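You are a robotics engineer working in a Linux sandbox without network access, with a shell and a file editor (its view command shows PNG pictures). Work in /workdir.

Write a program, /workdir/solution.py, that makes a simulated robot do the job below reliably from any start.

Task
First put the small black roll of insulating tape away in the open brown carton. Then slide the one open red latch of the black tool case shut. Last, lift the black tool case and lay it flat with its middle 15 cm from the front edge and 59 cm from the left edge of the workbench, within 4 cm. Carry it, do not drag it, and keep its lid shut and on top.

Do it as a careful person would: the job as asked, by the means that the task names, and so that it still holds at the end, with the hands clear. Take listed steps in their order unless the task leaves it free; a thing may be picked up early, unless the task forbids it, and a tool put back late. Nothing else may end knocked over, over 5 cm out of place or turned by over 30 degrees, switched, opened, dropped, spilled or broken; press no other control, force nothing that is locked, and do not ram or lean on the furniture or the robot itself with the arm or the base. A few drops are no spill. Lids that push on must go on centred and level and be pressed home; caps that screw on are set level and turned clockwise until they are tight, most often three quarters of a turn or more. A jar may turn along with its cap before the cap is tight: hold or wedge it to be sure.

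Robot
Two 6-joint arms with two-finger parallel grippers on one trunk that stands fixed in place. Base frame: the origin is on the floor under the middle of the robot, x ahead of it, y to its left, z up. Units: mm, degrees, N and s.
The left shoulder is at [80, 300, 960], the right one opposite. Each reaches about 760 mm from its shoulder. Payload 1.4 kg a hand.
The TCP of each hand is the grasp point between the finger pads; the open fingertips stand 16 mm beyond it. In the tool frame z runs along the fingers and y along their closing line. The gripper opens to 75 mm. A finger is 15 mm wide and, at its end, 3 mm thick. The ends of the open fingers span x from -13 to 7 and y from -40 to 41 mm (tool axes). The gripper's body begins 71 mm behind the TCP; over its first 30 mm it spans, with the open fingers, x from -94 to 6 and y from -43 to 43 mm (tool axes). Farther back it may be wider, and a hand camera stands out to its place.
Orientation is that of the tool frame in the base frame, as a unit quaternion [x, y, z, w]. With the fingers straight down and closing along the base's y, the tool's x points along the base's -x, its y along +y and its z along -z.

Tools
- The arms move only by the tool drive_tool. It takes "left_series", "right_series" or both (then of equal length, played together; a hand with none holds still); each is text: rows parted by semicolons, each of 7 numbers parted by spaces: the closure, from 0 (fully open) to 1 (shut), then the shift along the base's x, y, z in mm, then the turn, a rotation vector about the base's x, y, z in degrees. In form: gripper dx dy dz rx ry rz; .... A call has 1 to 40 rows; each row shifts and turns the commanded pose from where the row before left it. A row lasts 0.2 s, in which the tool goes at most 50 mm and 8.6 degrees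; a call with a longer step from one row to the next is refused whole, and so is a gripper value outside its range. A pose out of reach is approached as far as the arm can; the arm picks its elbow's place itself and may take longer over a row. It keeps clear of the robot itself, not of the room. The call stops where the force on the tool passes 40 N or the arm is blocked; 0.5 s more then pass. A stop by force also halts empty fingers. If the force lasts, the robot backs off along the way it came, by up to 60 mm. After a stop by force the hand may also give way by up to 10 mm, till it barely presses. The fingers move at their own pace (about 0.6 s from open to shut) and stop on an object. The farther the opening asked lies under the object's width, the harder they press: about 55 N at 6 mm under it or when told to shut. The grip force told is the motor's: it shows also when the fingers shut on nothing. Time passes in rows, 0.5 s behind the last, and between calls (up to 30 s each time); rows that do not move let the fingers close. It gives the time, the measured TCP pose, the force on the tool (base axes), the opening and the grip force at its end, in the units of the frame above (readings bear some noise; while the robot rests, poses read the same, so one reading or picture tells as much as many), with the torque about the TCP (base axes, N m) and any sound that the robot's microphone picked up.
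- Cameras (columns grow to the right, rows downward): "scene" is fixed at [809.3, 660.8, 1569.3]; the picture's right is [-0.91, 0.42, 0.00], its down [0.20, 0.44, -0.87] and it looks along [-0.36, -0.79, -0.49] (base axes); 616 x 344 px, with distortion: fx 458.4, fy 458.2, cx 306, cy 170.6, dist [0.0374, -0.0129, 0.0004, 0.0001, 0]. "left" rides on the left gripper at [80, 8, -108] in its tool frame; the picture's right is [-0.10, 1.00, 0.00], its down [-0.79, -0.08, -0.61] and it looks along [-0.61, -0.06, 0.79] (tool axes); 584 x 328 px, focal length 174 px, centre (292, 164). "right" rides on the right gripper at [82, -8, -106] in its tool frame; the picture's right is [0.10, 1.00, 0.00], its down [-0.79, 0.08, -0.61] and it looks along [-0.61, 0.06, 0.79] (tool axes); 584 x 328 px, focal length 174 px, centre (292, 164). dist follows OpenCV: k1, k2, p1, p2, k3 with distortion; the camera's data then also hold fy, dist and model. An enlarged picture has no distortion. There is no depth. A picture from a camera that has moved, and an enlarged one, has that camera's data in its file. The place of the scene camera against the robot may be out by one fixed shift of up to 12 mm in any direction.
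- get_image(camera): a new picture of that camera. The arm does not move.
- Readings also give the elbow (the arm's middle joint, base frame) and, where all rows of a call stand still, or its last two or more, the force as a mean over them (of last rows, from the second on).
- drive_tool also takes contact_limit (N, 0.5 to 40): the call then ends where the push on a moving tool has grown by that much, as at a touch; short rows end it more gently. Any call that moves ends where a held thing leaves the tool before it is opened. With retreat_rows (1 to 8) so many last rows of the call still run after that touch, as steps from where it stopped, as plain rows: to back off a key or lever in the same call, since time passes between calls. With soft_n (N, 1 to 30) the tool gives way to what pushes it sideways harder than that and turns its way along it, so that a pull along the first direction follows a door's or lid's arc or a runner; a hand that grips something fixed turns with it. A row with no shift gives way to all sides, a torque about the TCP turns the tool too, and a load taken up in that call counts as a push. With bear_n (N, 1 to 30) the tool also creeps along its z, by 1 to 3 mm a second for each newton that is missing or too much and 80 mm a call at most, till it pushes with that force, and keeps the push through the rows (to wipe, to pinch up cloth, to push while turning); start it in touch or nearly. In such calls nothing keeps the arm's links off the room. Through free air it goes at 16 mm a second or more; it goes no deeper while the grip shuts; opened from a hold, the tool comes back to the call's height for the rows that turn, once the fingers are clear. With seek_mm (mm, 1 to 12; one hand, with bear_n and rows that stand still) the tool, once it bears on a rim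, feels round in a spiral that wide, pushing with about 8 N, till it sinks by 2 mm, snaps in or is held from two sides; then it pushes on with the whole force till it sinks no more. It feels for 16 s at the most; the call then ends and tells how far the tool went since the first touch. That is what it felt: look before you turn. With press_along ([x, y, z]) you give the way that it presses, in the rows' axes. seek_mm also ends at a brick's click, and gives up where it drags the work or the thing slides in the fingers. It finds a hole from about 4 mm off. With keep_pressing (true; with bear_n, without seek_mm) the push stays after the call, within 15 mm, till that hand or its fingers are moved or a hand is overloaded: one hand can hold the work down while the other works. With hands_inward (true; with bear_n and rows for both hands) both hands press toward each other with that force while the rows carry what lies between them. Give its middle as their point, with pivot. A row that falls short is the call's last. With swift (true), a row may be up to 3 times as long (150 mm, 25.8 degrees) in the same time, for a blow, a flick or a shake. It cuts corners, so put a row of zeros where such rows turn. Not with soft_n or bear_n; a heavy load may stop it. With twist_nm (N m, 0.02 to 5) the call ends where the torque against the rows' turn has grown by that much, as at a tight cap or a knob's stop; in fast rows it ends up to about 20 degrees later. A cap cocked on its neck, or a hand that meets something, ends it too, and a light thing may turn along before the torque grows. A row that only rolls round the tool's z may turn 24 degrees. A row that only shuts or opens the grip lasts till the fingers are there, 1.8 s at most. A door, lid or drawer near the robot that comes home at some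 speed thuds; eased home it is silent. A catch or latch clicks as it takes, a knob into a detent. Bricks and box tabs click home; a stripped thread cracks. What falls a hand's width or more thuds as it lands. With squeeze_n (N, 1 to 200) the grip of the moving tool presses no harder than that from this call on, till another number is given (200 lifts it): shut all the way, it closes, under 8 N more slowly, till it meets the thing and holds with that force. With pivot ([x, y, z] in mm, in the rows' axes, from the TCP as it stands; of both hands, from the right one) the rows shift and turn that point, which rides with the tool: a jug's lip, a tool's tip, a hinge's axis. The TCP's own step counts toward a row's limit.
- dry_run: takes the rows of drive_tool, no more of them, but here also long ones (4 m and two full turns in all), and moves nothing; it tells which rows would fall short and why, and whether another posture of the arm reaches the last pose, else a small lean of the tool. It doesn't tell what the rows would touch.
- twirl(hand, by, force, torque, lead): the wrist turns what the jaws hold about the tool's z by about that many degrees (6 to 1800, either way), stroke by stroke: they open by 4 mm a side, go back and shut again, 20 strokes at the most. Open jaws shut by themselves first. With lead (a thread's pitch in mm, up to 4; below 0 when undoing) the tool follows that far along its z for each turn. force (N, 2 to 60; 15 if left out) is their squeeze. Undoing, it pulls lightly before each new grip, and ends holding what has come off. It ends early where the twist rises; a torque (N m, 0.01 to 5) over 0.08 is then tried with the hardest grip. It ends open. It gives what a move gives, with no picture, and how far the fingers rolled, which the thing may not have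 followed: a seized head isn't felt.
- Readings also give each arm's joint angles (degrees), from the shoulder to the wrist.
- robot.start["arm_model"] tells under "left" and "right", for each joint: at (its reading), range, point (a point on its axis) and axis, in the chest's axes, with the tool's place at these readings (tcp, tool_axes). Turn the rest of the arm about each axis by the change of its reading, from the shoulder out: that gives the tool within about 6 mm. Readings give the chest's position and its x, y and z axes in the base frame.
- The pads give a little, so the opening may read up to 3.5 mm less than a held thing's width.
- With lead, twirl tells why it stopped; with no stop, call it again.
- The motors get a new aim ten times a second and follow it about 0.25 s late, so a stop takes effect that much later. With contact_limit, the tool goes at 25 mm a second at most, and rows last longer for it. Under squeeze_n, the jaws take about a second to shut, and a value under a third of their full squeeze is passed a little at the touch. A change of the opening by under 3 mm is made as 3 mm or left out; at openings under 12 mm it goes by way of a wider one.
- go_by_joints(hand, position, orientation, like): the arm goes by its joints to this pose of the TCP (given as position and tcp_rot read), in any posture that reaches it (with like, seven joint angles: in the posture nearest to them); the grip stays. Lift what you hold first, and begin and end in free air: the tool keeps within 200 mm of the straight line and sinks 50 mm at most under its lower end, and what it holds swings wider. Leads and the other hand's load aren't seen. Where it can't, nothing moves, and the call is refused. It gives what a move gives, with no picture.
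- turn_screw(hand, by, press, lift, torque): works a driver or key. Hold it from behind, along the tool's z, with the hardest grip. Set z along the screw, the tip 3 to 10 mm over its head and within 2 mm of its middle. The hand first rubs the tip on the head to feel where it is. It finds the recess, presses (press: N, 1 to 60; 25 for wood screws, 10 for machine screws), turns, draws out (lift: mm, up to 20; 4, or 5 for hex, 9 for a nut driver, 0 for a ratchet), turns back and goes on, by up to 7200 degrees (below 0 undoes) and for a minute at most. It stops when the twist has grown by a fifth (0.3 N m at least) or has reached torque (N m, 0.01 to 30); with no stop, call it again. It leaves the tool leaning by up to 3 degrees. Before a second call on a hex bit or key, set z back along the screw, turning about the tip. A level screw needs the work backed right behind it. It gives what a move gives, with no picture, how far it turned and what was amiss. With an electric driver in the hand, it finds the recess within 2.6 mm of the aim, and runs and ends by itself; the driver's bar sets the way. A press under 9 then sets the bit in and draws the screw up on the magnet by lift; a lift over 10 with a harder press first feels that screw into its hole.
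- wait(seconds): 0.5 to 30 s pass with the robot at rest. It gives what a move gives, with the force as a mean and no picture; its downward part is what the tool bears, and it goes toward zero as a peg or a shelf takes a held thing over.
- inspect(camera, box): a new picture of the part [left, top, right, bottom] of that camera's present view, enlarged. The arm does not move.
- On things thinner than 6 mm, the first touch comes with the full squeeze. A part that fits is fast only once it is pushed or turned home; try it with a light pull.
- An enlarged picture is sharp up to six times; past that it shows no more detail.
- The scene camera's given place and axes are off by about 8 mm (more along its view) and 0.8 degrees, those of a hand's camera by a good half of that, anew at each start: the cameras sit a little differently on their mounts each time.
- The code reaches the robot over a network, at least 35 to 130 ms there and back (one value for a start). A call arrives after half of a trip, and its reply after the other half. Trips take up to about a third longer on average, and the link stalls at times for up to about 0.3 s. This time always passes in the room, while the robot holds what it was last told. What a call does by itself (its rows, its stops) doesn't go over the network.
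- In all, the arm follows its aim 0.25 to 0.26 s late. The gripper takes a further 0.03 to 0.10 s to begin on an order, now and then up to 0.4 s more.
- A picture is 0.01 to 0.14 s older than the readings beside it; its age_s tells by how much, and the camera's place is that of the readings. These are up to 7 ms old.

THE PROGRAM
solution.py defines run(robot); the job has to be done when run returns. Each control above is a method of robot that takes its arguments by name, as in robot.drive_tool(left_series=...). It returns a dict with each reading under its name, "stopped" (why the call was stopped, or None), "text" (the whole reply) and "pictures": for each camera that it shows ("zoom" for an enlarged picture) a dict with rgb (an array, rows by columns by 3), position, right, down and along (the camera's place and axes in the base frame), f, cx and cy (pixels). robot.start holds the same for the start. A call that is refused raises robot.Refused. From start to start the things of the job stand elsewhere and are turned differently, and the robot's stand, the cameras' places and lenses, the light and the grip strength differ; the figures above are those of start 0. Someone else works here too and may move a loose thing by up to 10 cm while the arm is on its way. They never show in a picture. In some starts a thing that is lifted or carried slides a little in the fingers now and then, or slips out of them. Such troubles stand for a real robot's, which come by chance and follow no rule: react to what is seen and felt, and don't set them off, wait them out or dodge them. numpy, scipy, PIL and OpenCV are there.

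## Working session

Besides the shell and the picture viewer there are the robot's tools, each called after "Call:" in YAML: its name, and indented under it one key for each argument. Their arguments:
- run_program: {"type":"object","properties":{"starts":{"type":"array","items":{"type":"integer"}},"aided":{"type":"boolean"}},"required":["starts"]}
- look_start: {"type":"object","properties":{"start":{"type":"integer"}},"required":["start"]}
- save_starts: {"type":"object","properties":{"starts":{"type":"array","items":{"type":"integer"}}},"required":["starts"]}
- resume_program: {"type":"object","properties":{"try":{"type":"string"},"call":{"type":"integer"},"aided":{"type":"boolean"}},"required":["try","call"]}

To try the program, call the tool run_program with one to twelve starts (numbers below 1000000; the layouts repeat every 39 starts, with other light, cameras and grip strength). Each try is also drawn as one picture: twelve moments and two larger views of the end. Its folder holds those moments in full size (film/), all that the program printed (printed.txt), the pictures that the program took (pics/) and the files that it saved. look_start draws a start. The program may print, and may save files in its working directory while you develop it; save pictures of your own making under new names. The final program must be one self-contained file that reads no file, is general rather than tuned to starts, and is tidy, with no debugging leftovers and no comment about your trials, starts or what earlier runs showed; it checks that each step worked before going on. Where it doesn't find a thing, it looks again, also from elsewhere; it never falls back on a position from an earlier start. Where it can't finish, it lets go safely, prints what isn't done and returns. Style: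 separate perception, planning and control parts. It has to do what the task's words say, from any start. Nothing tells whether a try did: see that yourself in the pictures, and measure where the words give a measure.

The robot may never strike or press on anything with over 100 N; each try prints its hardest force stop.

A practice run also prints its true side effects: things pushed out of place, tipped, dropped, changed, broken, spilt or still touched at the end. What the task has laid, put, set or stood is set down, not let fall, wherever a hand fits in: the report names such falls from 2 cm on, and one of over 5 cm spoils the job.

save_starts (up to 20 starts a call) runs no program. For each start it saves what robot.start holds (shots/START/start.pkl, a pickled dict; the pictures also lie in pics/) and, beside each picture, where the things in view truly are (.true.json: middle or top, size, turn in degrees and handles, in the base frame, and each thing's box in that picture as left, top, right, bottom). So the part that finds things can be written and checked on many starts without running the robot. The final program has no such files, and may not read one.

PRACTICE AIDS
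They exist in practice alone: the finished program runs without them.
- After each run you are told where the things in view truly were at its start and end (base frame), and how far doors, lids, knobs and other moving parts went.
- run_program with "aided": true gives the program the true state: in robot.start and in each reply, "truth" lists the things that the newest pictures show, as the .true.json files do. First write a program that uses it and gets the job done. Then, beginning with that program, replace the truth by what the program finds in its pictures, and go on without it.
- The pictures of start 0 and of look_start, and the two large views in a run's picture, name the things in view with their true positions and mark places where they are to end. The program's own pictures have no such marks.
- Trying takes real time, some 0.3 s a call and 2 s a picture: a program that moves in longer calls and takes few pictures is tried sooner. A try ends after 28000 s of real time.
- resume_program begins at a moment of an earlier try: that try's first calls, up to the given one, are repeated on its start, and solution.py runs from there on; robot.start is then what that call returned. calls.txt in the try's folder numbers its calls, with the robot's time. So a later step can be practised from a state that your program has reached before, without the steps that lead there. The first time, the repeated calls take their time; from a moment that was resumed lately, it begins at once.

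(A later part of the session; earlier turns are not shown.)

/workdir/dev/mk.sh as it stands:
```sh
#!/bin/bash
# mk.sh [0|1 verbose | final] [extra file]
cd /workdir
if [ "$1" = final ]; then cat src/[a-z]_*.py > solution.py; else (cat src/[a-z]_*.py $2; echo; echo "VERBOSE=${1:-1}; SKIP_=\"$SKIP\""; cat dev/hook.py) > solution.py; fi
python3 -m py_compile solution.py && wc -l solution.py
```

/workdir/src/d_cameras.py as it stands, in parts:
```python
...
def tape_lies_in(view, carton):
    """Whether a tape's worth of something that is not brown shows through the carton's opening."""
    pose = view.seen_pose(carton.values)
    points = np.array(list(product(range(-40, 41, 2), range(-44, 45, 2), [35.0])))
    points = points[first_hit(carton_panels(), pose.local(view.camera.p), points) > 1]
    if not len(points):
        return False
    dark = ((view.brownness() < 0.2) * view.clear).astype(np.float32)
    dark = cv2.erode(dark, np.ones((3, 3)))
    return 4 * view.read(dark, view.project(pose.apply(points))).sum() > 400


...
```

View /workdir/pics/a.png

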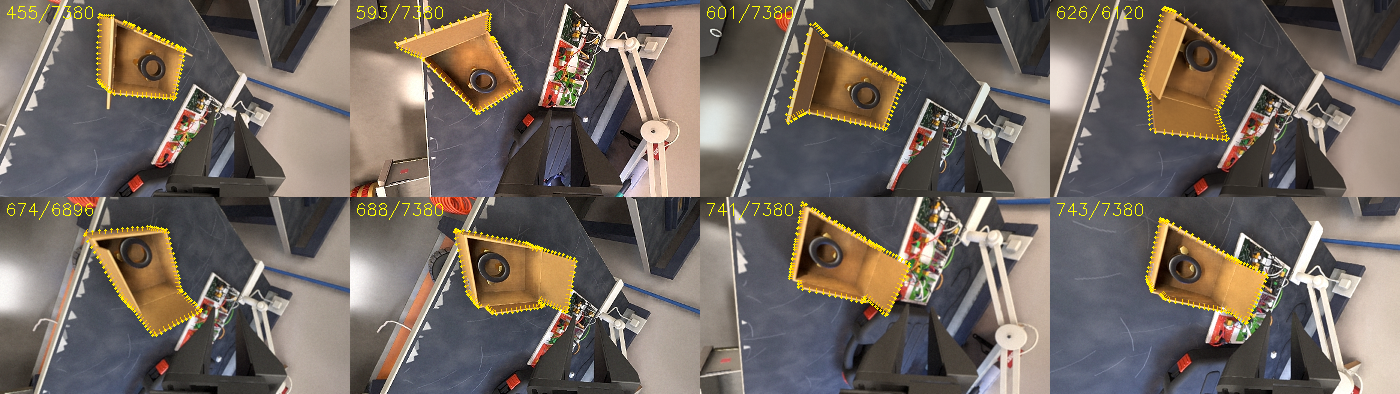

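```bash
cd /workdir; sed -i 's/\.sum() > 400/.sum() > 200/' src/d_cameras.py; grep -n "> 200" src/d_cameras.py; dev/mk.sh 0
```

```text
158:    return 4 * view.read(dark, view.project(pose.apply(points))).sum() > 200
1732 solution.py
```

Call:
run_program:
  starts: [96,98,99,100,101,102,103,104,105,107]
  aided: false

```text
start 96: the program ran to its end; ended at 374 s after 169 calls; force stops 0; side effects: none; picture: runs/046_start96/film.png
truly, at the start (base frame, mm): insulating tape roll middle [720.0, -370.0, 984.0], turned -90.0 degrees; small carton middle [461.0, 23.0, 934.0], turned 117.0 degrees; left case latch middle [611.0, -208.0, 938.0], slid to 26.0 (shut 0.0, open 26.0); tool case middle [713.0, -335.0, 919.0], turned -90.0 degrees; workbench top top [730.0, -610.0, 900.0], turned -90.0 degrees; side carton flap middle [440.0, 65.0, 986.0], turned to 0.0 degrees (shut -130.0, open 80.0); brass spacer middle [469.0, 51.0, 914.0], turned 157.0 degrees; brass spacer middle [462.0, 21.0, 914.0], turned 137.0 degrees; brass spacer middle [490.0, 10.0, 914.0], turned 117.0 degrees; right case latch middle [598.0, -439.0, 938.0], slid to 0.0 (shut 0.0, open 26.0); back carton flap middle [404.0, -7.0, 1001.0], turned to -0.0 degrees (shut -100.0, open 104.0); cable scrap middle [672.0, 521.0, 904.0], turned -50.0 degrees; cable scrap middle [733.0, 540.0, 904.0], turned -90.0 degrees; tool case lid middle [715.0, -335.0, 962.0], turned to -0.0 degrees (shut 0.0, open 175.0)
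truly, at the end (base frame, mm): insulating tape roll middle [476.0, 26.0, 932.0], turned 1.0 degrees; small carton middle [461.0, 23.0, 934.0], turned 117.0 degrees; left case latch middle [423.0, -245.0, 938.0], slid to 0.0 (shut 0.0, open 26.0); tool case middle [536.0, -352.0, 919.0], turned -91.0 degrees; workbench top top [730.0, -610.0, 900.0], turned -90.0 degrees; right case latch middle [419.0, -453.0, 938.0], slid to 0.0 (shut 0.0, open 26.0); tool case lid middle [538.0, -352.0, 962.0], turned to -0.0 degrees (shut 0.0, open 175.0); side carton flap middle [440.0, 65.0, 986.0], turned to 0.0 degrees (shut -130.0, open 80.0); back carton flap middle [404.0, -7.0, 1001.0], turned to -0.0 degrees (shut -100.0, open 104.0); cable scrap middle [672.0, 521.0, 904.0], turned -50.0 degrees; cable scrap middle [733.0, 540.0, 904.0], turned -90.0 degrees; flux pen middle [691.0, -551.0, 910.0], turned 138.0 degrees; flux pen cap middle [686.0, -583.0, 910.0], turned 99.0 degrees
truly, parts that move: left case latch slides from 0 (shut) to 26 (open) mm: 26 at the start, -0 to 26 on the way, 0 at the end; side carton flap turns from -130 (shut) to 80 (open) degrees: 0 at the start, 0 to 0 on the way, 0 at the end; right case latch slides from 0 (shut) to 26 (open) mm: 0 at the start, 0 to 0 on the way, 0 at the end; back carton flap turns from -100 (shut) to 104 (open) degrees: -0 at the start, -0 to -0 on the way, -0 at the end; tool case lid turns from 0 (shut) to 175 (open) degrees: -0 at the start, -0 to -0 on the way, -0 at the end; lamp lower arm turns from -3 (shut) to 45 (open) degrees: -0 at the start, -0 to -0 on the way, -0 at the end; lamp swivel turns from -100 (shut) to 5 (open) degrees: -0 at the start, -0 to -0 on the way, -0 at the end; lamp upper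 arm turns from -30 (shut) to 50 (open) degrees: -0 at the start, -0 to -0 on the way, -0 at the end
 #123 heard click
Done.

start 98: the program ran to its end; ended at 302 s after 128 calls; force stops 0; side effects: none; picture: runs/046_start98/film.png
truly, at the start (base frame, mm): insulating tape roll middle [670.0, -420.0, 984.0], turned -90.0 degrees; small carton middle [476.0, -126.0, 934.0], turned -63.0 degrees; left case latch middle [561.0, -258.0, 938.0], slid to 26.0 (shut 0.0, open 26.0); tool case middle [663.0, -385.0, 919.0], turned -90.0 degrees; workbench top top [680.0, -660.0, 900.0], turned -90.0 degrees; brass spacer middle [468.0, -154.0, 914.0], turned -23.0 degrees; brass spacer middle [475.0, -124.0, 914.0], turned -43.0 degrees; side carton flap middle [498.0, -168.0, 986.0], turned to 0.0 degrees (shut -130.0, open 80.0); cable scrap middle [622.0, 471.0, 904.0], turned -50.0 degrees; right case latch middle [548.0, -489.0, 938.0], slid to 0.0 (shut 0.0, open 26.0); back carton flap middle [533.0, -96.0, 1001.0], turned to -0.0 degrees (shut -100.0, open 104.0); cable scrap middle [683.0, 490.0, 904.0], turned -90.0 degrees; tool case lid middle [665.0, -385.0, 962.0], turned to -0.0 degrees (shut 0.0, open 175.0); wired control panel middle [696.0, -83.0, 922.0], turned -90.0 degrees; flux pen middle [641.0, -601.0, 910.0], turned 138.0 degrees
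truly, at the end (base frame, mm): insulating tape roll middle [460.0, -131.0, 932.0], turned -143.0 degrees; small carton middle [476.0, -126.0, 934.0], turned -63.0 degrees; left case latch middle [377.0, -280.0, 938.0], slid to 0.0 (shut 0.0, open 26.0); tool case middle [490.0, -387.0, 919.0], turned -91.0 degrees; workbench top top [680.0, -660.0, 900.0], turned -90.0 degrees; tool case lid middle [491.0, -387.0, 962.0], turned to -0.0 degrees (shut 0.0, open 175.0); right case latch middle [372.0, -488.0, 938.0], slid to 0.0 (shut 0.0, open 26.0); cable scrap middle [622.0, 471.0, 904.0], turned -50.0 degrees; side carton flap middle [498.0, -168.0, 986.0], turned to 0.0 degrees (shut -130.0, open 80.0); brass spacer middle [475.0, -124.0, 914.0], turned -43.0 degrees; back carton flap middle [533.0, -96.0, 1001.0], turned to -0.0 degrees (shut -100.0, open 104.0); flux pen middle [641.0, -601.0, 910.0], turned 138.0 degrees
truly, parts that move: left case latch slides from 0 (shut) to 26 (open) mm: 26 at the start, -0 to 26 on the way, 0 at the end; side carton flap turns from -130 (shut) to 80 (open) degrees: 0 at the start, 0 to 0 on the way, 0 at the end; right case latch slides from 0 (shut) to 26 (open) mm: 0 at the start, 0 to 0 on the way, 0 at the end; back carton flap turns from -100 (shut) to 104 (open) degrees: -0 at the start, -0 to -0 on the way, -0 at the end; tool case lid turns from 0 (shut) to 175 (open) degrees: -0 at the start, -0 to -0 on the way, -0 at the end; lamp lower arm turns from -3 (shut) to 45 (open) degrees: -0 at the start, -0 to -0 on the way, -0 at the end; lamp swivel turns from -100 (shut) to 5 (open) degrees: -0 at the start, -0 to -0 on the way, -0 at the end; lamp upper arm turns from -30 (shut) to 50 (open) degrees: -0 at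 the start, -0 to -0 on the way, -0 at the end
 #89 heard click
Done.

start 99: the program ran to its end; ended at 430 s after 210 calls; force stops 0; side effects: none; picture: runs/046_start99/film.png
truly, at the start (base frame, mm): insulating tape roll middle [720.0, -420.0, 984.0], turned -90.0 degrees; small carton middle [447.0, -116.0, 934.0], turned 179.0 degrees; left case latch middle [611.0, -258.0, 938.0], slid to 26.0 (shut 0.0, open 26.0); tool case middle [713.0, -385.0, 919.0], turned -90.0 degrees; workbench top top [730.0, -660.0, 900.0], turned -90.0 degrees; back carton flap middle [446.0, -180.0, 1001.0], turned to -0.0 degrees (shut -100.0, open 104.0); side carton flap middle [400.0, -115.0, 986.0], turned to 0.0 degrees (shut -130.0, open 80.0); cable scrap middle [672.0, 471.0, 904.0], turned -50.0 degrees; right case latch middle [598.0, -489.0, 938.0], slid to 0.0 (shut 0.0, open 26.0); cable scrap middle [733.0, 490.0, 904.0], turned -90.0 degrees; tool case lid middle [715.0, -385.0, 962.0], turned to -0.0 degrees (shut 0.0, open 175.0)
truly, at the end (base frame, mm): insulating tape roll middle [453.0, -99.0, 932.0], turned -93.0 degrees; small carton middle [447.0, -116.0, 934.0], turned 179.0 degrees; left case latch middle [424.0, -282.0, 938.0], slid to 0.0 (shut 0.0, open 26.0); tool case middle [544.0, -379.0, 919.0], turned -87.0 degrees; workbench top top [730.0, -660.0, 900.0], turned -90.0 degrees; tool case lid middle [546.0, -379.0, 962.0], turned to -0.0 degrees (shut 0.0, open 175.0); back carton flap middle [446.0, -180.0, 1001.0], turned to -0.0 degrees (shut -100.0, open 104.0); side carton flap middle [400.0, -115.0, 986.0], turned to 0.0 degrees (shut -130.0, open 80.0); flux pen middle [691.0, -601.0, 910.0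], turned 138.0 degrees; lamp upper arm middle [880.0, -391.0, 1316.0], turned to -0.0 degrees (shut -30.0, open 50.0); flux pen cap middle [686.0, -633.0, 910.0], turned 99.0 degrees; cordless drill middle [850.0, -597.0, 1040.0], turned -123.0 degrees; magnifier lamp head middle [756.0, -632.0, 1403.0], turned to -0.0 degrees (shut -40.0, open 40.0); drill trigger middle [858.0, -610.0, 1055.0], slid to -0.0 (shut 0.0, open 8.0); ball bearing middle [730.0, -686.0, 905.0], turned -90.0 degrees
truly, parts that move: left case latch slides from 0 (shut) to 26 (open) mm: 26 at the start, -0 to 26 on the way, 0 at the end; back carton flap turns from -100 (shut) to 104 (open) degrees: -0 at the start, -0 to -0 on the way, -0 at the end; side carton flap turns from -130 (shut) to 80 (open) degrees: 0 at the start, 0 to 0 on the way, 0 at the end; right case latch slides from 0 (shut) to 26 (open) mm: 0 at the start, 0 to 0 on the way, 0 at the end; tool case lid turns from 0 (shut) to 175 (open) degrees: -0 at the start, -0 to -0 on the way, -0 at the end; lamp upper arm turns from -30 (shut) to 50 (open) degrees: -0 at the start, -0 to -0 on the way, -0 at the end; lamp lower arm turns from -3 (shut) to 45 (open) degrees: -0 at the start, -0 to -0 on the way, -0 at the end; lamp swivel turns from -100 (shut) to 5 (open) degrees: -0 at the start, -0 to -0 on the way, -0 at the end
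 #125 heard click
Setback: something holds the hand up.
Setback: something holds the hand up.
Setback: something holds the hand up.
 #179 out of reach [-10.3, 1.8, -2.6]
 #180 out of reach [-7.8, 0.2, 1.4]
Done.

start 100: the program ran to its end; ended at 370 s after 165 calls; force stops 0; side effects: none; picture: runs/046_start100/film.png
truly, at the start (base frame, mm): insulating tape roll middle [670.0, -420.0, 984.0], turned -90.0 degrees; small carton middle [505.0, -116.0, 934.0], turned 97.0 degrees; left case latch middle [561.0, -258.0, 938.0], slid to 26.0 (shut 0.0, open 26.0); tool case middle [663.0, -385.0, 919.0], turned -90.0 degrees; workbench top top [680.0, -660.0, 900.0], turned -90.0 degrees; back carton flap middle [441.0, -123.0, 1001.0], turned to -0.0 degrees (shut -100.0, open 104.0); cable scrap middle [622.0, 471.0, 904.0], turned -50.0 degrees; right case latch middle [548.0, -489.0, 938.0], slid to 0.0 (shut 0.0, open 26.0); side carton flap middle [500.0, -70.0, 986.0], turned to 0.0 degrees (shut -130.0, open 80.0); cable scrap middle [683.0, 490.0, 904.0], turned -90.0 degrees; tool case lid middle [665.0, -385.0, 962.0], turned to -0.0 degrees (shut 0.0, open 175.0); wired control panel middle [696.0, -83.0, 922.0], turned -90.0 degrees; flux pen middle [641.0, -601.0, 910.0], turned 138.0 degrees
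truly, at the end (base frame, mm): insulating tape roll middle [521.0, -117.0, 932.0], turned 18.0 degrees; small carton middle [505.0, -116.0, 934.0], turned 97.0 degrees; left case latch middle [394.0, -283.0, 938.0], slid to 0.0 (shut 0.0, open 26.0); tool case middle [503.0, -393.0, 919.0], turned -93.0 degrees; workbench top top [680.0, -660.0, 900.0], turned -90.0 degrees; tool case lid middle [505.0, -393.0, 962.0], turned to -0.0 degrees (shut 0.0, open 175.0); cable scrap middle [622.0, 471.0, 904.0], turned -50.0 degrees; back carton flap middle [441.0, -123.0, 1001.0], turned to -0.0 degrees (shut -100.0, open 104.0); flux pen middle [641.0, -601.0, 910.0], turned 138.0 degrees; side carton flap middle [500.0, -70.0, 986.0], turned to 0.0 degrees (shut -130.0, open 80.0); lamp upper arm middle [830.0, -391.0, 1316.0], turned to -0.0 degrees (shut -30.0, open 50.0); flux pen cap middle [636.0, -633.0, 910.0], turned 99.0 degrees; cordless drill middle [800.0, -597.0, 1040.0], turned -123.0 degrees; magnifier lamp head middle [706.0, -632.0, 1403.0], turned to -0.0 degrees (shut -40.0, open 40.0); left battery release tab middle [805.0, -561.0, 927.0], slid to -0.0 (shut 0.0, open 3.0); ball bearing middle [680.0, -686.0, 905.0], turned -90.0 degrees
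truly, parts that move: left case latch slides from 0 (shut) to 26 (open) mm: 26 at the start, -0 to 26 on the way, 0 at the end; back carton flap turns from -100 (shut) to 104 (open) degrees: -0 at the start, -0 to -0 on the way, -0 at the end; right case latch slides from 0 (shut) to 26 (open) mm: 0 at the start, 0 to 0 on the way, 0 at the end; side carton flap turns from -130 (shut) to 80 (open) degrees: 0 at the start, 0 to 0 on the way, 0 at the end; tool case lid turns from 0 (shut) to 175 (open) degrees: -0 at the start, -0 to -0 on the way, -0 at the end; lamp upper arm turns from -30 (shut) to 50 (open) degrees: -0 at the start, -0 to -0 on the way, -0 at the end; left battery release tab slides from 0 (shut) to 3 (open) mm: -0 at the start, -0 to -0 on the way, -0 at the end; right battery release tab slides from 0 (shut) to 3 (open) mm: -0 at the start, -0 to -0 on the way, -0 at the end
Setback: the tape is not where it was.
 #105 heard click
Setback: the case sags in the fingers.
Done.

start 101: the program ran to its end; ended at 327 s after 128 calls; force stops 0; side effects: none; picture: runs/046_start101/film.png
truly, at the start (base frame, mm): insulating tape roll middle [670.0, -420.0, 984.0], turned -90.0 degrees; small carton middle [474.0, -69.0, 934.0], turned 106.0 degrees; left case latch middle [561.0, -258.0, 938.0], slid to 26.0 (shut 0.0, open 26.0); tool case middle [663.0, -385.0, 919.0], turned -90.0 degrees; workbench top top [680.0, -660.0, 900.0], turned -90.0 degrees; back carton flap middle [412.0, -87.0, 1001.0], turned to -0.0 degrees (shut -100.0, open 104.0); cable scrap middle [622.0, 471.0, 904.0], turned -50.0 degrees; right case latch middle [548.0, -489.0, 938.0], slid to 0.0 (shut 0.0, open 26.0); side carton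 flap middle [461.0, -24.0, 986.0], turned to 0.0 degrees (shut -130.0, open 80.0); cable scrap middle [683.0, 490.0, 904.0], turned -90.0 degrees; tool case lid middle [665.0, -385.0, 962.0], turned to -0.0 degrees (shut 0.0, open 175.0); wired control panel middle [696.0, -83.0, 922.0], turned -90.0 degrees; flux pen middle [641.0, -601.0, 910.0], turned 138.0 degrees
truly, at the end (base frame, mm): insulating tape roll middle [495.0, -66.0, 932.0], turned 42.0 degrees; small carton middle [474.0, -69.0, 934.0], turned 106.0 degrees; left case latch middle [387.0, -294.0, 938.0], slid to 0.0 (shut 0.0, open 26.0); tool case middle [499.0, -402.0, 919.0], turned -92.0 degrees; workbench top top [680.0, -660.0, 900.0], turned -90.0 degrees; tool case lid middle [500.0, -403.0, 962.0], turned to -0.0 degrees (shut 0.0, open 175.0); right case latch middle [381.0, -503.0, 938.0], slid to 0.0 (shut 0.0, open 26.0); cable scrap middle [622.0, 471.0, 904.0], turned -50.0 degrees; back carton flap middle [412.0, -87.0, 1001.0], turned to -0.0 degrees (shut -100.0, open 104.0); cable scrap middle [683.0, 490.0, 904.0], turned -90.0 degrees; side carton flap middle [461.0, -24.0, 986.0], turned to 0.0 degrees (shut -130.0, open 80.0); flux pen middle [641.0, -601.0, 910.0], turned 138.0 degrees
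truly, parts that move: left case latch slides from 0 (shut) to 26 (open) mm: 26 at the start, -0 to 26 on the way, 0 at the end; back carton flap turns from -100 (shut) to 104 (open) degrees: -0 at the start, -0 to -0 on the way, -0 at the end; right case latch slides from 0 (shut) to 26 (open) mm: 0 at the start, 0 to 0 on the way, 0 at the end; side carton flap turns from -130 (shut) to 80 (open) degrees: 0 at the start, 0 to 0 on the way, 0 at the end; tool case lid turns from 0 (shut) to 175 (open) degrees: -0 at the start, -0 to -0 on the way, -0 at the end; lamp upper arm turns from -30 (shut) to 50 (open) degrees: -0 at the start, -0 to -0 on the way, -0 at the end; drill trigger slides from 0 (shut) to 8 (open) mm: -0 at the start, -0 to -0 on the way, -0 at the end; lamp lower arm turns from -3 (shut) to 45 (open) degrees: -0 at the start, -0 to -0 on the way, -0 at the end
Setback: the tape is not where it was.
 #89 heard click
Done.

start 102: the program ran to its end; ended at 334 s after 147 calls; force stops 0; side effects: none; picture: runs/046_start102/film.png
truly, at the start (base frame, mm): insulating tape roll middle [670.0, -370.0, 984.0], turned -90.0 degrees; small carton middle [454.0, 60.0, 934.0], turned -56.0 degrees; left case latch middle [561.0, -208.0, 938.0], slid to 26.0 (shut 0.0, open 26.0); tool case middle [663.0, -335.0, 919.0], turned -90.0 degrees; workbench top top [680.0, -610.0, 900.0], turned -90.0 degrees; brass spacer middle [423.0, 69.0, 914.0], turned -56.0 degrees; brass spacer middle [453.0, 62.0, 914.0], turned -36.0 degrees; back carton flap middle [507.0, 96.0, 1001.0], turned to -0.0 degrees (shut -100.0, open 104.0); brass spacer middle [449.0, 31.0, 914.0], turned -16.0 degrees; right case latch middle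 [548.0, -439.0, 938.0], slid to 0.0 (shut 0.0, open 26.0); side carton flap middle [480.0, 21.0, 986.0], turned to 0.0 degrees (shut -130.0, open 80.0); cable scrap middle [622.0, 521.0, 904.0], turned -50.0 degrees; tool case lid middle [665.0, -335.0, 962.0], turned to -0.0 degrees (shut 0.0, open 175.0); cable scrap middle [683.0, 540.0, 904.0], turned -90.0 degrees; flux pen middle [641.0, -551.0, 910.0], turned 138.0 degrees; flux pen cap middle [636.0, -583.0, 910.0], turned 99.0 degrees
truly, at the end (base frame, mm): insulating tape roll middle [440.0, 54.0, 932.0], turned -65.0 degrees; small carton middle [454.0, 60.0, 934.0], turned -56.0 degrees; left case latch middle [381.0, -230.0, 938.0], slid to 0.0 (shut 0.0, open 26.0); tool case middle [498.0, -333.0, 919.0], turned -89.0 degrees; workbench top top [680.0, -610.0, 900.0], turned -90.0 degrees; right case latch middle [385.0, -439.0, 938.0], slid to 0.0 (shut 0.0, open 26.0); tool case lid middle [500.0, -333.0, 962.0], turned to -0.0 degrees (shut 0.0, open 175.0); brass spacer middle [423.0, 69.0, 914.0], turned -56.0 degrees; back carton flap middle [507.0, 96.0, 1001.0], turned to -0.0 degrees (shut -100.0, open 104.0); side carton flap middle [480.0, 21.0, 986.0], turned to 0.0 degrees (shut -130.0, open 80.0); cable scrap middle [622.0, 521.0, 904.0], turned -50.0 degrees; cable scrap middle [683.0, 540.0, 904.0], turned -90.0 degrees; flux pen middle [641.0, -551.0, 910.0], turned 138.0 degrees; flux pen cap middle [636.0, -583.0, 910.0], turned 99.0 degrees; wired control panel middle [696.0, -33.0, 922.0], turned -90.0 degrees
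truly, parts that move: left case latch slides from 0 (shut) to 26 (open) mm: 26 at the start, -0 to 26 on the way, 0 at the end; back carton flap turns from -100 (shut) to 104 (open) degrees: -0 at the start, -0 to -0 on the way, -0 at the end; right case latch slides from 0 (shut) to 26 (open) mm: 0 at the start, 0 to 0 on the way, 0 at the end; side carton flap turns from -130 (shut) to 80 (open) degrees: 0 at the start, 0 to 0 on the way, 0 at the end; tool case lid turns from 0 (shut) to 175 (open) degrees: -0 at the start, -0 to -0 on the way, -0 at the end; lamp lower arm turns from -3 (shut) to 45 (open) degrees: -0 at the start, -0 to -0 on the way, -0 at the end; lamp swivel turns from -100 (shut) to 5 (open) degrees: -0 at the start, -0 to -0 on the way, -0 at the end; left battery release tab slides from 0 (shut) to 3 (open) mm: -0 at the start, -0 to -0 on the way, -0 at the end
Setback: the tape is not where it was.
 #110 heard click
Done.

start 103: the program ran to its end; ended at 735 s after 303 calls; force stops 0; side effects: none; picture: runs/046_start103/film.png
truly, at the start (base frame, mm): insulating tape roll middle [670.0, -420.0, 984.0], turned -90.0 degrees; small carton middle [483.0, -44.0, 934.0], turned 123.0 degrees; left case latch middle [561.0, -258.0, 938.0], slid to 26.0 (shut 0.0, open 26.0); tool case middle [663.0, -385.0, 919.0], turned -90.0 degrees; workbench top top [680.0, -660.0, 900.0], turned -90.0 degrees; back carton flap middle [429.0, -79.0, 1001.0], turned to -0.0 degrees (shut -100.0, open 104.0); cable scrap middle [622.0, 471.0, 904.0], turned -50.0 degrees; right case latch middle [548.0, -489.0, 938.0], slid to 0.0 (shut 0.0, open 26.0); brass spacer middle [484.0, -46.0, 914.0], turned 143.0 degrees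; brass spacer middle [513.0, -54.0, 914.0], turned 123.0 degrees; side carton flap middle [457.0, -5.0, 986.0], turned to 0.0 degrees (shut -130.0, open 80.0); brass spacer middle [488.0, -15.0, 914.0], turned 163.0 degrees; cable scrap middle [683.0, 490.0, 904.0], turned -90.0 degrees; tool case lid middle [665.0, -385.0, 962.0], turned to -0.0 degrees (shut 0.0, open 175.0); wired control panel middle [696.0, -83.0, 922.0], turned -90.0 degrees; flux pen middle [641.0, -601.0, 910.0], turned 138.0 degrees
truly, at the end (base frame, mm): insulating tape roll middle [508.0, -34.0, 932.0], turned -136.0 degrees; small carton middle [491.0, -40.0, 934.0], turned 125.0 degrees; left case latch middle [561.0, -258.0, 938.0], slid to 26.0 (shut 0.0, open 26.0); tool case middle [663.0, -385.0, 919.0], turned -90.0 degrees; workbench top top [680.0, -660.0, 900.0], turned -90.0 degrees; back carton flap middle [438.0, -77.0, 1001.0], turned to -0.2 degrees (shut -100.0, open 104.0); tool case lid middle [665.0, -385.0, 962.0], turned to -0.0 degrees (shut 0.0, open 175.0); wired control panel middle [696.0, -83.0, 922.0], turned -90.0 degrees; side carton flap middle [464.0, -2.0, 986.0], turned to 0.0 degrees (shut -130.0, open 80.0); cable scrap middle [622.0, 471.0, 904.0], turned -50.0 degrees; lamp lower arm middle [830.0, -117.0, 1137.0], turned to -0.0 degrees (shut -3.0, open 45.0); flux pen middle [641.0, -601.0, 910.0], turned 138.0 degrees; terminal block middle [900.0, -279.0, 907.0], turned -72.0 degrees; flux pen cap middle [636.0, -633.0, 910.0], turned 99.0 degrees; lamp swivel middle [828.0, 49.0, 1002.0], turned to -0.0 degrees (shut -100.0, open 5.0); left battery release tab middle [805.0, -561.0, 927.0], slid to -0.0 (shut 0.0, open 3.0)
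truly, parts that move: left case latch slides from 0 (shut) to 26 (open) mm: 26 at the start, 26 to 26 on the way, 26 at the end; back carton flap turns from -100 (shut) to 104 (open) degrees: -0 at the start, -0.2 to -0 on the way, -0.2 at the end; right case latch slides from 0 (shut) to 26 (open) mm: 0 at the start, 0 to 0 on the way, 0 at the end; side carton flap turns from -130 (shut) to 80 (open) degrees: 0 at the start, 0 to 0 on the way, 0 at the end; tool case lid turns from 0 (shut) to 175 (open) degrees: -0 at the start, -0 to -0 on the way, -0 at the end; lamp lower arm turns from -3 (shut) to 45 (open) degrees: -0 at the start, -0 to -0 on the way, -0 at the end; lamp swivel turns from -100 (shut) to 5 (open) degrees: -0 at the start, -0 to -0 on the way, -0 at the end; drill trigger slides from 0 (shut) to 8 (open) mm: -0 at the start, -0 to -0 on the way, -0 at the end
Setback: something holds the hand up.
Setback: something holds the hand up.
Setback: something holds the hand up.
Setback: something holds the hand up.
 #202 out of reach [-3.2, -2.5, -3.4]
 #204 out of reach [1.4, 0.5, -1.0]
 #207 out of reach [4.6, 2.5, -0.4]
Setback: something holds the hand up.
Setback: something holds the hand up.
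Setback: something holds the hand up.
Setback: something holds the hand up.
Setback: something holds the hand up.
Setback: something holds the hand up.
Setback: something holds the hand up.
Setback: something holds the hand up.
Not done: shutting the latch; carrying the case to its place

start 104: the program ran to its end; ended at 308 s after 138 calls; force stops 0; side effects: none; picture: runs/046_start104/film.png
truly, at the start (base frame, mm): insulating tape roll middle [670.0, -370.0, 984.0], turned -90.0 degrees; small carton middle [477.0, 57.0, 934.0], turned 102.0 degrees; left case latch middle [561.0, -208.0, 938.0], slid to 26.0 (shut 0.0, open 26.0); tool case middle [663.0, -335.0, 919.0], turned -90.0 degrees; workbench top top [680.0, -610.0, 900.0], turned -90.0 degrees; side carton flap middle [467.0, 103.0, 986.0], turned to 0.0 degrees (shut -130.0, open 80.0); brass spacer middle [492.0, 82.0, 914.0], turned 142.0 degrees; brass spacer middle [477.0, 55.0, 914.0], turned 122.0 degrees; back carton flap middle [414.0, 44.0, 1001.0], turned to -0.0 degrees (shut -100.0, open 104.0); right case latch middle [548.0, -439.0, 938.0], slid to 0.0 (shut 0.0, open 26.0); cable scrap middle [622.0, 521.0, 904.0], turned -50.0 degrees; tool case lid middle [665.0, -335.0, 962.0], turned to -0.0 degrees (shut 0.0, open 175.0); cable scrap middle [683.0, 540.0, 904.0], turned -90.0 degrees; flux pen middle [641.0, -551.0, 910.0], turned 138.0 degrees; flux pen cap middle [636.0, -583.0, 910.0], turned 99.0 degrees; wired control panel middle [696.0, -33.0, 922.0], turned -90.0 degrees
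truly, at the end (base frame, mm): insulating tape roll middle [495.0, 52.0, 932.0], turned -22.0 degrees; small carton middle [477.0, 57.0, 934.0], turned 102.0 degrees; left case latch middle [375.0, -242.0, 938.0], slid to 0.0 (shut 0.0, open 26.0); tool case middle [488.0, -348.0, 919.0], turned -91.0 degrees; workbench top top [680.0, -610.0, 900.0], turned -90.0 degrees; side carton flap middle [467.0, 103.0, 986.0], turned to 0.0 degrees (shut -130.0, open 80.0); tool case lid middle [490.0, -348.0, 962.0], turned to -0.0 degrees (shut 0.0, open 175.0); right case latch middle [372.0, -451.0, 938.0], slid to 0.0 (shut 0.0, open 26.0); back carton flap middle [414.0, 44.0, 1001.0], turned to -0.0 degrees (shut -100.0, open 104.0); cable scrap middle [622.0, 521.0, 904.0], turned -50.0 degrees; cable scrap middle [683.0, 540.0, 904.0], turned -90.0 degrees; flux pen middle [641.0, -551.0, 910.0], turned 138.0 degrees; flux pen cap middle [636.0, -583.0, 910.0], turned 99.0 degrees
truly, parts that move: left case latch slides from 0 (shut) to 26 (open) mm: 26 at the start, -0 to 26 on the way, 0 at the end; side carton flap turns from -130 (shut) to 80 (open) degrees: 0 at the start, 0 to 0 on the way, 0 at the end; back carton flap turns from -100 (shut) to 104 (open) degrees: -0 at the start, -0 to -0 on the way, -0 at the end; right case latch slides from 0 (shut) to 26 (open) mm: 0 at the start, 0 to 0 on the way, 0 at the end; tool case lid turns from 0 (shut) to 175 (open) degrees: -0 at the start, -0 to -0 on the way, -0 at the end; lamp lower arm turns from -3 (shut) to 45 (open) degrees: -0 at the start, -0 to -0 on the way, -0 at the end; lamp swivel turns from -100 (shut) to 5 (open) degrees: -0 at the start, -0 to -0 on the way, -0 at the end; lamp upper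 arm turns from -30 (shut) to 50 (open) degrees: -0 at the start, -0 to -0 on the way, -0 at the end
 #93 heard click
Done.

start 105: the program ran to its end; ended at 274 s after 119 calls; force stops 0; side effects: none; picture: runs/046_start105/film.png
truly, at the start (base frame, mm): insulating tape roll middle [620.0, -470.0, 984.0], turned -90.0 degrees; small carton middle [444.0, -12.0, 934.0], turned 101.0 degrees; left case latch middle [511.0, -308.0, 938.0], slid to 26.0 (shut 0.0, open 26.0); tool case middle [613.0, -435.0, 919.0], turned -90.0 degrees; workbench top top [630.0, -710.0, 900.0], turned -90.0 degrees; right case latch middle [498.0, -539.0, 938.0], slid to 0.0 (shut 0.0, open 26.0); side carton flap middle [435.0, 34.0, 986.0], turned to 0.0 degrees (shut -130.0, open 80.0); back carton flap middle [381.0, -24.0, 1001.0], turned to -0.0 degrees (shut -100.0, open 104.0); tool case lid middle [615.0, -435.0, 962.0], turned to -0.0 degrees (shut 0.0, open 175.0); brass spacer middle [468.0, -33.0, 914.0], turned 101.0 degrees; flux pen cap middle [586.0, -683.0, 910.0], turned 99.0 degrees
truly, at the end (base frame, mm): insulating tape roll middle [462.0, -12.0, 932.0], turned 22.0 degrees; small carton middle [444.0, -12.0, 934.0], turned 101.0 degrees; left case latch middle [330.0, -329.0, 938.0], slid to 0.0 (shut 0.0, open 26.0); tool case middle [448.0, -429.0, 919.0], turned -88.0 degrees; workbench top top [630.0, -710.0, 900.0], turned -90.0 degrees; tool case lid middle [450.0, -429.0, 962.0], turned to -0.0 degrees (shut 0.0, open 175.0); right case latch middle [336.0, -537.0, 938.0], slid to 0.0 (shut 0.0, open 26.0); side carton flap middle [435.0, 34.0, 986.0], turned to 0.0 degrees (shut -130.0, open 80.0);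 cable scrap middle [572.0, 421.0, 904.0], turned -50.0 degrees; back carton flap middle [381.0, -24.0, 1001.0], turned to -0.0 degrees (shut -100.0, open 104.0); cable scrap middle [633.0, 440.0, 904.0], turned -90.0 degrees; flux pen middle [591.0, -651.0, 910.0], turned 138.0 degrees
truly, parts that move: left case latch slides from 0 (shut) to 26 (open) mm: 26 at the start, -0 to 26 on the way, 0 at the end; right case latch slides from 0 (shut) to 26 (open) mm: 0 at the start, 0 to 0 on the way, 0 at the end; side carton flap turns from -130 (shut) to 80 (open) degrees: 0 at the start, 0 to 0 on the way, 0 at the end; back carton flap turns from -100 (shut) to 104 (open) degrees: -0 at the start, -0 to -0 on the way, -0 at the end; tool case lid turns from 0 (shut) to 175 (open) degrees: -0 at the start, -0 to -0 on the way, -0 at the end; lamp upper arm turns from -30 (shut) to 50 (open) degrees: -0 at the start, -0 to -0 on the way, -0 at the end; lamp swivel turns from -100 (shut) to 5 (open) degrees: -0 at the start, -0 to -0 on the way, -0 at the end; lamp lower arm turns from -3 (shut) to 45 (open) degrees: -0 at the start, -0 to -0 on the way, -0 at the end
 #82 heard click
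Done.

start 107: the program ran to its end; ended at 279 s after 120 calls; force stops 0; side effects: none; picture: runs/046_start107/film.png
truly, at the start (base frame, mm): insulating tape roll middle [720.0, -370.0, 984.0], turned -90.0 degrees; small carton middle [449.0, -27.0, 934.0], turned 174.0 degrees; left case latch middle [611.0, -208.0, 938.0], slid to 26.0 (shut 0.0, open 26.0); tool case middle [713.0, -335.0, 919.0], turned -90.0 degrees; workbench top top [730.0, -610.0, 900.0], turned -90.0 degrees; back carton flap middle [442.0, -91.0, 1001.0], turned to -0.0 degrees (shut -100.0, open 104.0); brass spacer middle [451.0, -27.0, 914.0], turned -166.0 degrees; side carton flap middle [402.0, -22.0, 986.0], turned to 0.0 degrees (shut -130.0, open 80.0); right case latch middle [598.0, -439.0, 938.0], slid to 0.0 (shut 0.0, open 26.0); cable scrap middle [672.0, 521.0, 904.0], turned -50.0 degrees; cable scrap middle [733.0, 540.0, 904.0], turned -90.0 degrees; tool case lid middle [715.0, -335.0, 962.0], turned to -0.0 degrees (shut 0.0, open 175.0)
truly, at the end (base frame, mm): insulating tape roll middle [454.0, -12.0, 932.0], turned -87.0 degrees; small carton middle [449.0, -27.0, 934.0], turned 174.0 degrees; left case latch middle [436.0, -235.0, 938.0], slid to 0.0 (shut 0.0, open 26.0); tool case middle [550.0, -340.0, 919.0], turned -90.0 degrees; workbench top top [730.0, -610.0, 900.0], turned -90.0 degrees; right case latch middle [435.0, -444.0, 938.0], slid to 0.0 (shut 0.0, open 26.0); tool case lid middle [552.0, -340.0, 962.0], turned to -0.0 degrees (shut 0.0, open 175.0); back carton flap middle [442.0, -91.0, 1001.0], turned to -0.0 degrees (shut -100.0, open 104.0); brass spacer middle [430.0, -5.0, 914.0], turned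 -146.0 degrees; side carton flap middle [402.0, -22.0, 986.0], turned to 0.0 degrees (shut -130.0, open 80.0); cable scrap middle [672.0, 521.0, 904.0], turned -50.0 degrees; flux pen middle [691.0, -551.0, 910.0], turned 138.0 degrees; flux pen cap middle [686.0, -583.0, 910.0], turned 99.0 degrees
truly, parts that move: left case latch slides from 0 (shut) to 26 (open) mm: 26 at the start, -0 to 26 on the way, 0 at the end; back carton flap turns from -100 (shut) to 104 (open) degrees: -0 at the start, -0 to -0 on the way, -0 at the end; side carton flap turns from -130 (shut) to 80 (open) degrees: 0 at the start, 0 to 0 on the way, 0 at the end; right case latch slides from 0 (shut) to 26 (open) mm: 0 at the start, 0 to 0 on the way, 0 at the end; tool case lid turns from 0 (shut) to 175 (open) degrees: -0 at the start, -0 to -0 on the way, -0 at the end; lamp upper arm turns from -30 (shut) to 50 (open) degrees: -0 at the start, -0 to -0 on the way, -0 at the end; lamp lower arm turns from -3 (shut) to 45 (open) degrees: -0 at the start, -0 to -0 on the way, -0 at the end; lamp swivel turns from -100 (shut) to 5 (open) degrees: -0 at the start, -0 to -0 on the way, -0 at the end
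 #80 heard click
Done.
```

```bash
cd /workdir && wc -l src/*.py && cat src/g_control.py
```

```text
   73 src/a_head.py
  301 src/b_engine.py
  189 src/c_shapes.py
  188 src/d_cameras.py
  372 src/e_plan.py
   82 src/g_control.py
  460 src/h_job.py
 1665 total
# ======================================================================================================
# Control
# ======================================================================================================
FAST, SLOW = 36, 10         # mm a row; a row turns by a fifth as many degrees at the most
MOST_ROWS = 40
FREE_LAG = 40               # with more lag behind its aim, the hand is held up by something
FULL_SQUEEZE = 200


class Trouble(Exception):
    """A step did not go as planned."""


class Hand:
    """One arm with its gripper. The soft joints come to rest off the aim, so the aim is kept apart from the pose."""

    def __init__(self, robot, side):
        self.robot, self.side, self.arm = robot, side, Arm(robot.start, side)
        self.reading = robot.start
        self.aim, self.closure, self.clicks = self.pose, 0.0, 0

    def read(self, name):
        return np.array(self.reading[f"{self.side}_{name}"], float)

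    @property
    def pose(self):
        return Pose(self.read("position"), Rotation.from_quat(self.read("tcp_rot")).as_matrix())

    @property
    def joints(self):
        return self.read("joint angles")[self.arm.used]

    @property
    def opening(self):
        return float(self.read("gripper_width"))

    @property
    def stopped(self):
        return self.reading.get("stopped")

    def drive(self, aims, speed=FAST, **options):
        """Lead the aim through these poses. Tells whether the arm went all the way."""
        rows = []
        for last, aim in zip([self.aim, *aims], aims):
            step = np.append(aim.p - last.p, rotvec_of(aim.R @ last.R.T))
            count = int(max(np.linalg.norm(step[:3]), 5 * np.linalg.norm(step[3:])) / speed) + 1
            rows += [" ".join(f"{value:.3f}" for value in (self.closure, *step / count))] * count
        for first in range(0, len(rows), MOST_ROWS):
            series = {f"{self.side}_series": "; ".join(rows[first:first + MOST_ROWS])}
            self.reading = self.robot.drive_tool(**series, **options)
            self.clicks += "click" in str(self.reading.get("heard"))
            if self.stopped or any("out of reach" in key for key in self.reading):
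                self.aim = self.pose
                return False
        self.aim = aims[-1]
        return True

    def aims_for(self, poses):
        """The aims that lie off these poses as the present aim lies off the present pose."""
        pose = self.pose
        return [Pose(target.p + self.aim.p - pose.p, target.R @ pose.R.T @ self.aim.R) for target in poses]

    def move(self, poses, speed=FAST, tolerance=8.0, most_lag=FREE_LAG):
        """Go through the poses, and make up for what the joints leave of the last one."""
        for _ in range(4):
            if not self.drive(self.aims_for(poses), speed) and self.stopped:
                raise Trouble(f"the arm was {self.stopped}")
            poses = poses[-1:]
            miss = np.append(poses[0].p - self.pose.p, rotvec_of(poses[0].R @ self.pose.R.T))
            if np.linalg.norm(miss) < tolerance:
                return
            if np.linalg.norm(self.aim.p - self.pose.p) > most_lag:
                self.drive([self.pose], SLOW)
                raise Trouble("something holds the hand up")

    def set_opening(self, opening, squeeze=FULL_SQUEEZE):
        self.closure = float(np.clip(1 - opening / FULL_OPENING, 0, 1))
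        for _ in range(3):
            if self.drive([self.aim] * 4, squeeze_n=squeeze):
                break
```

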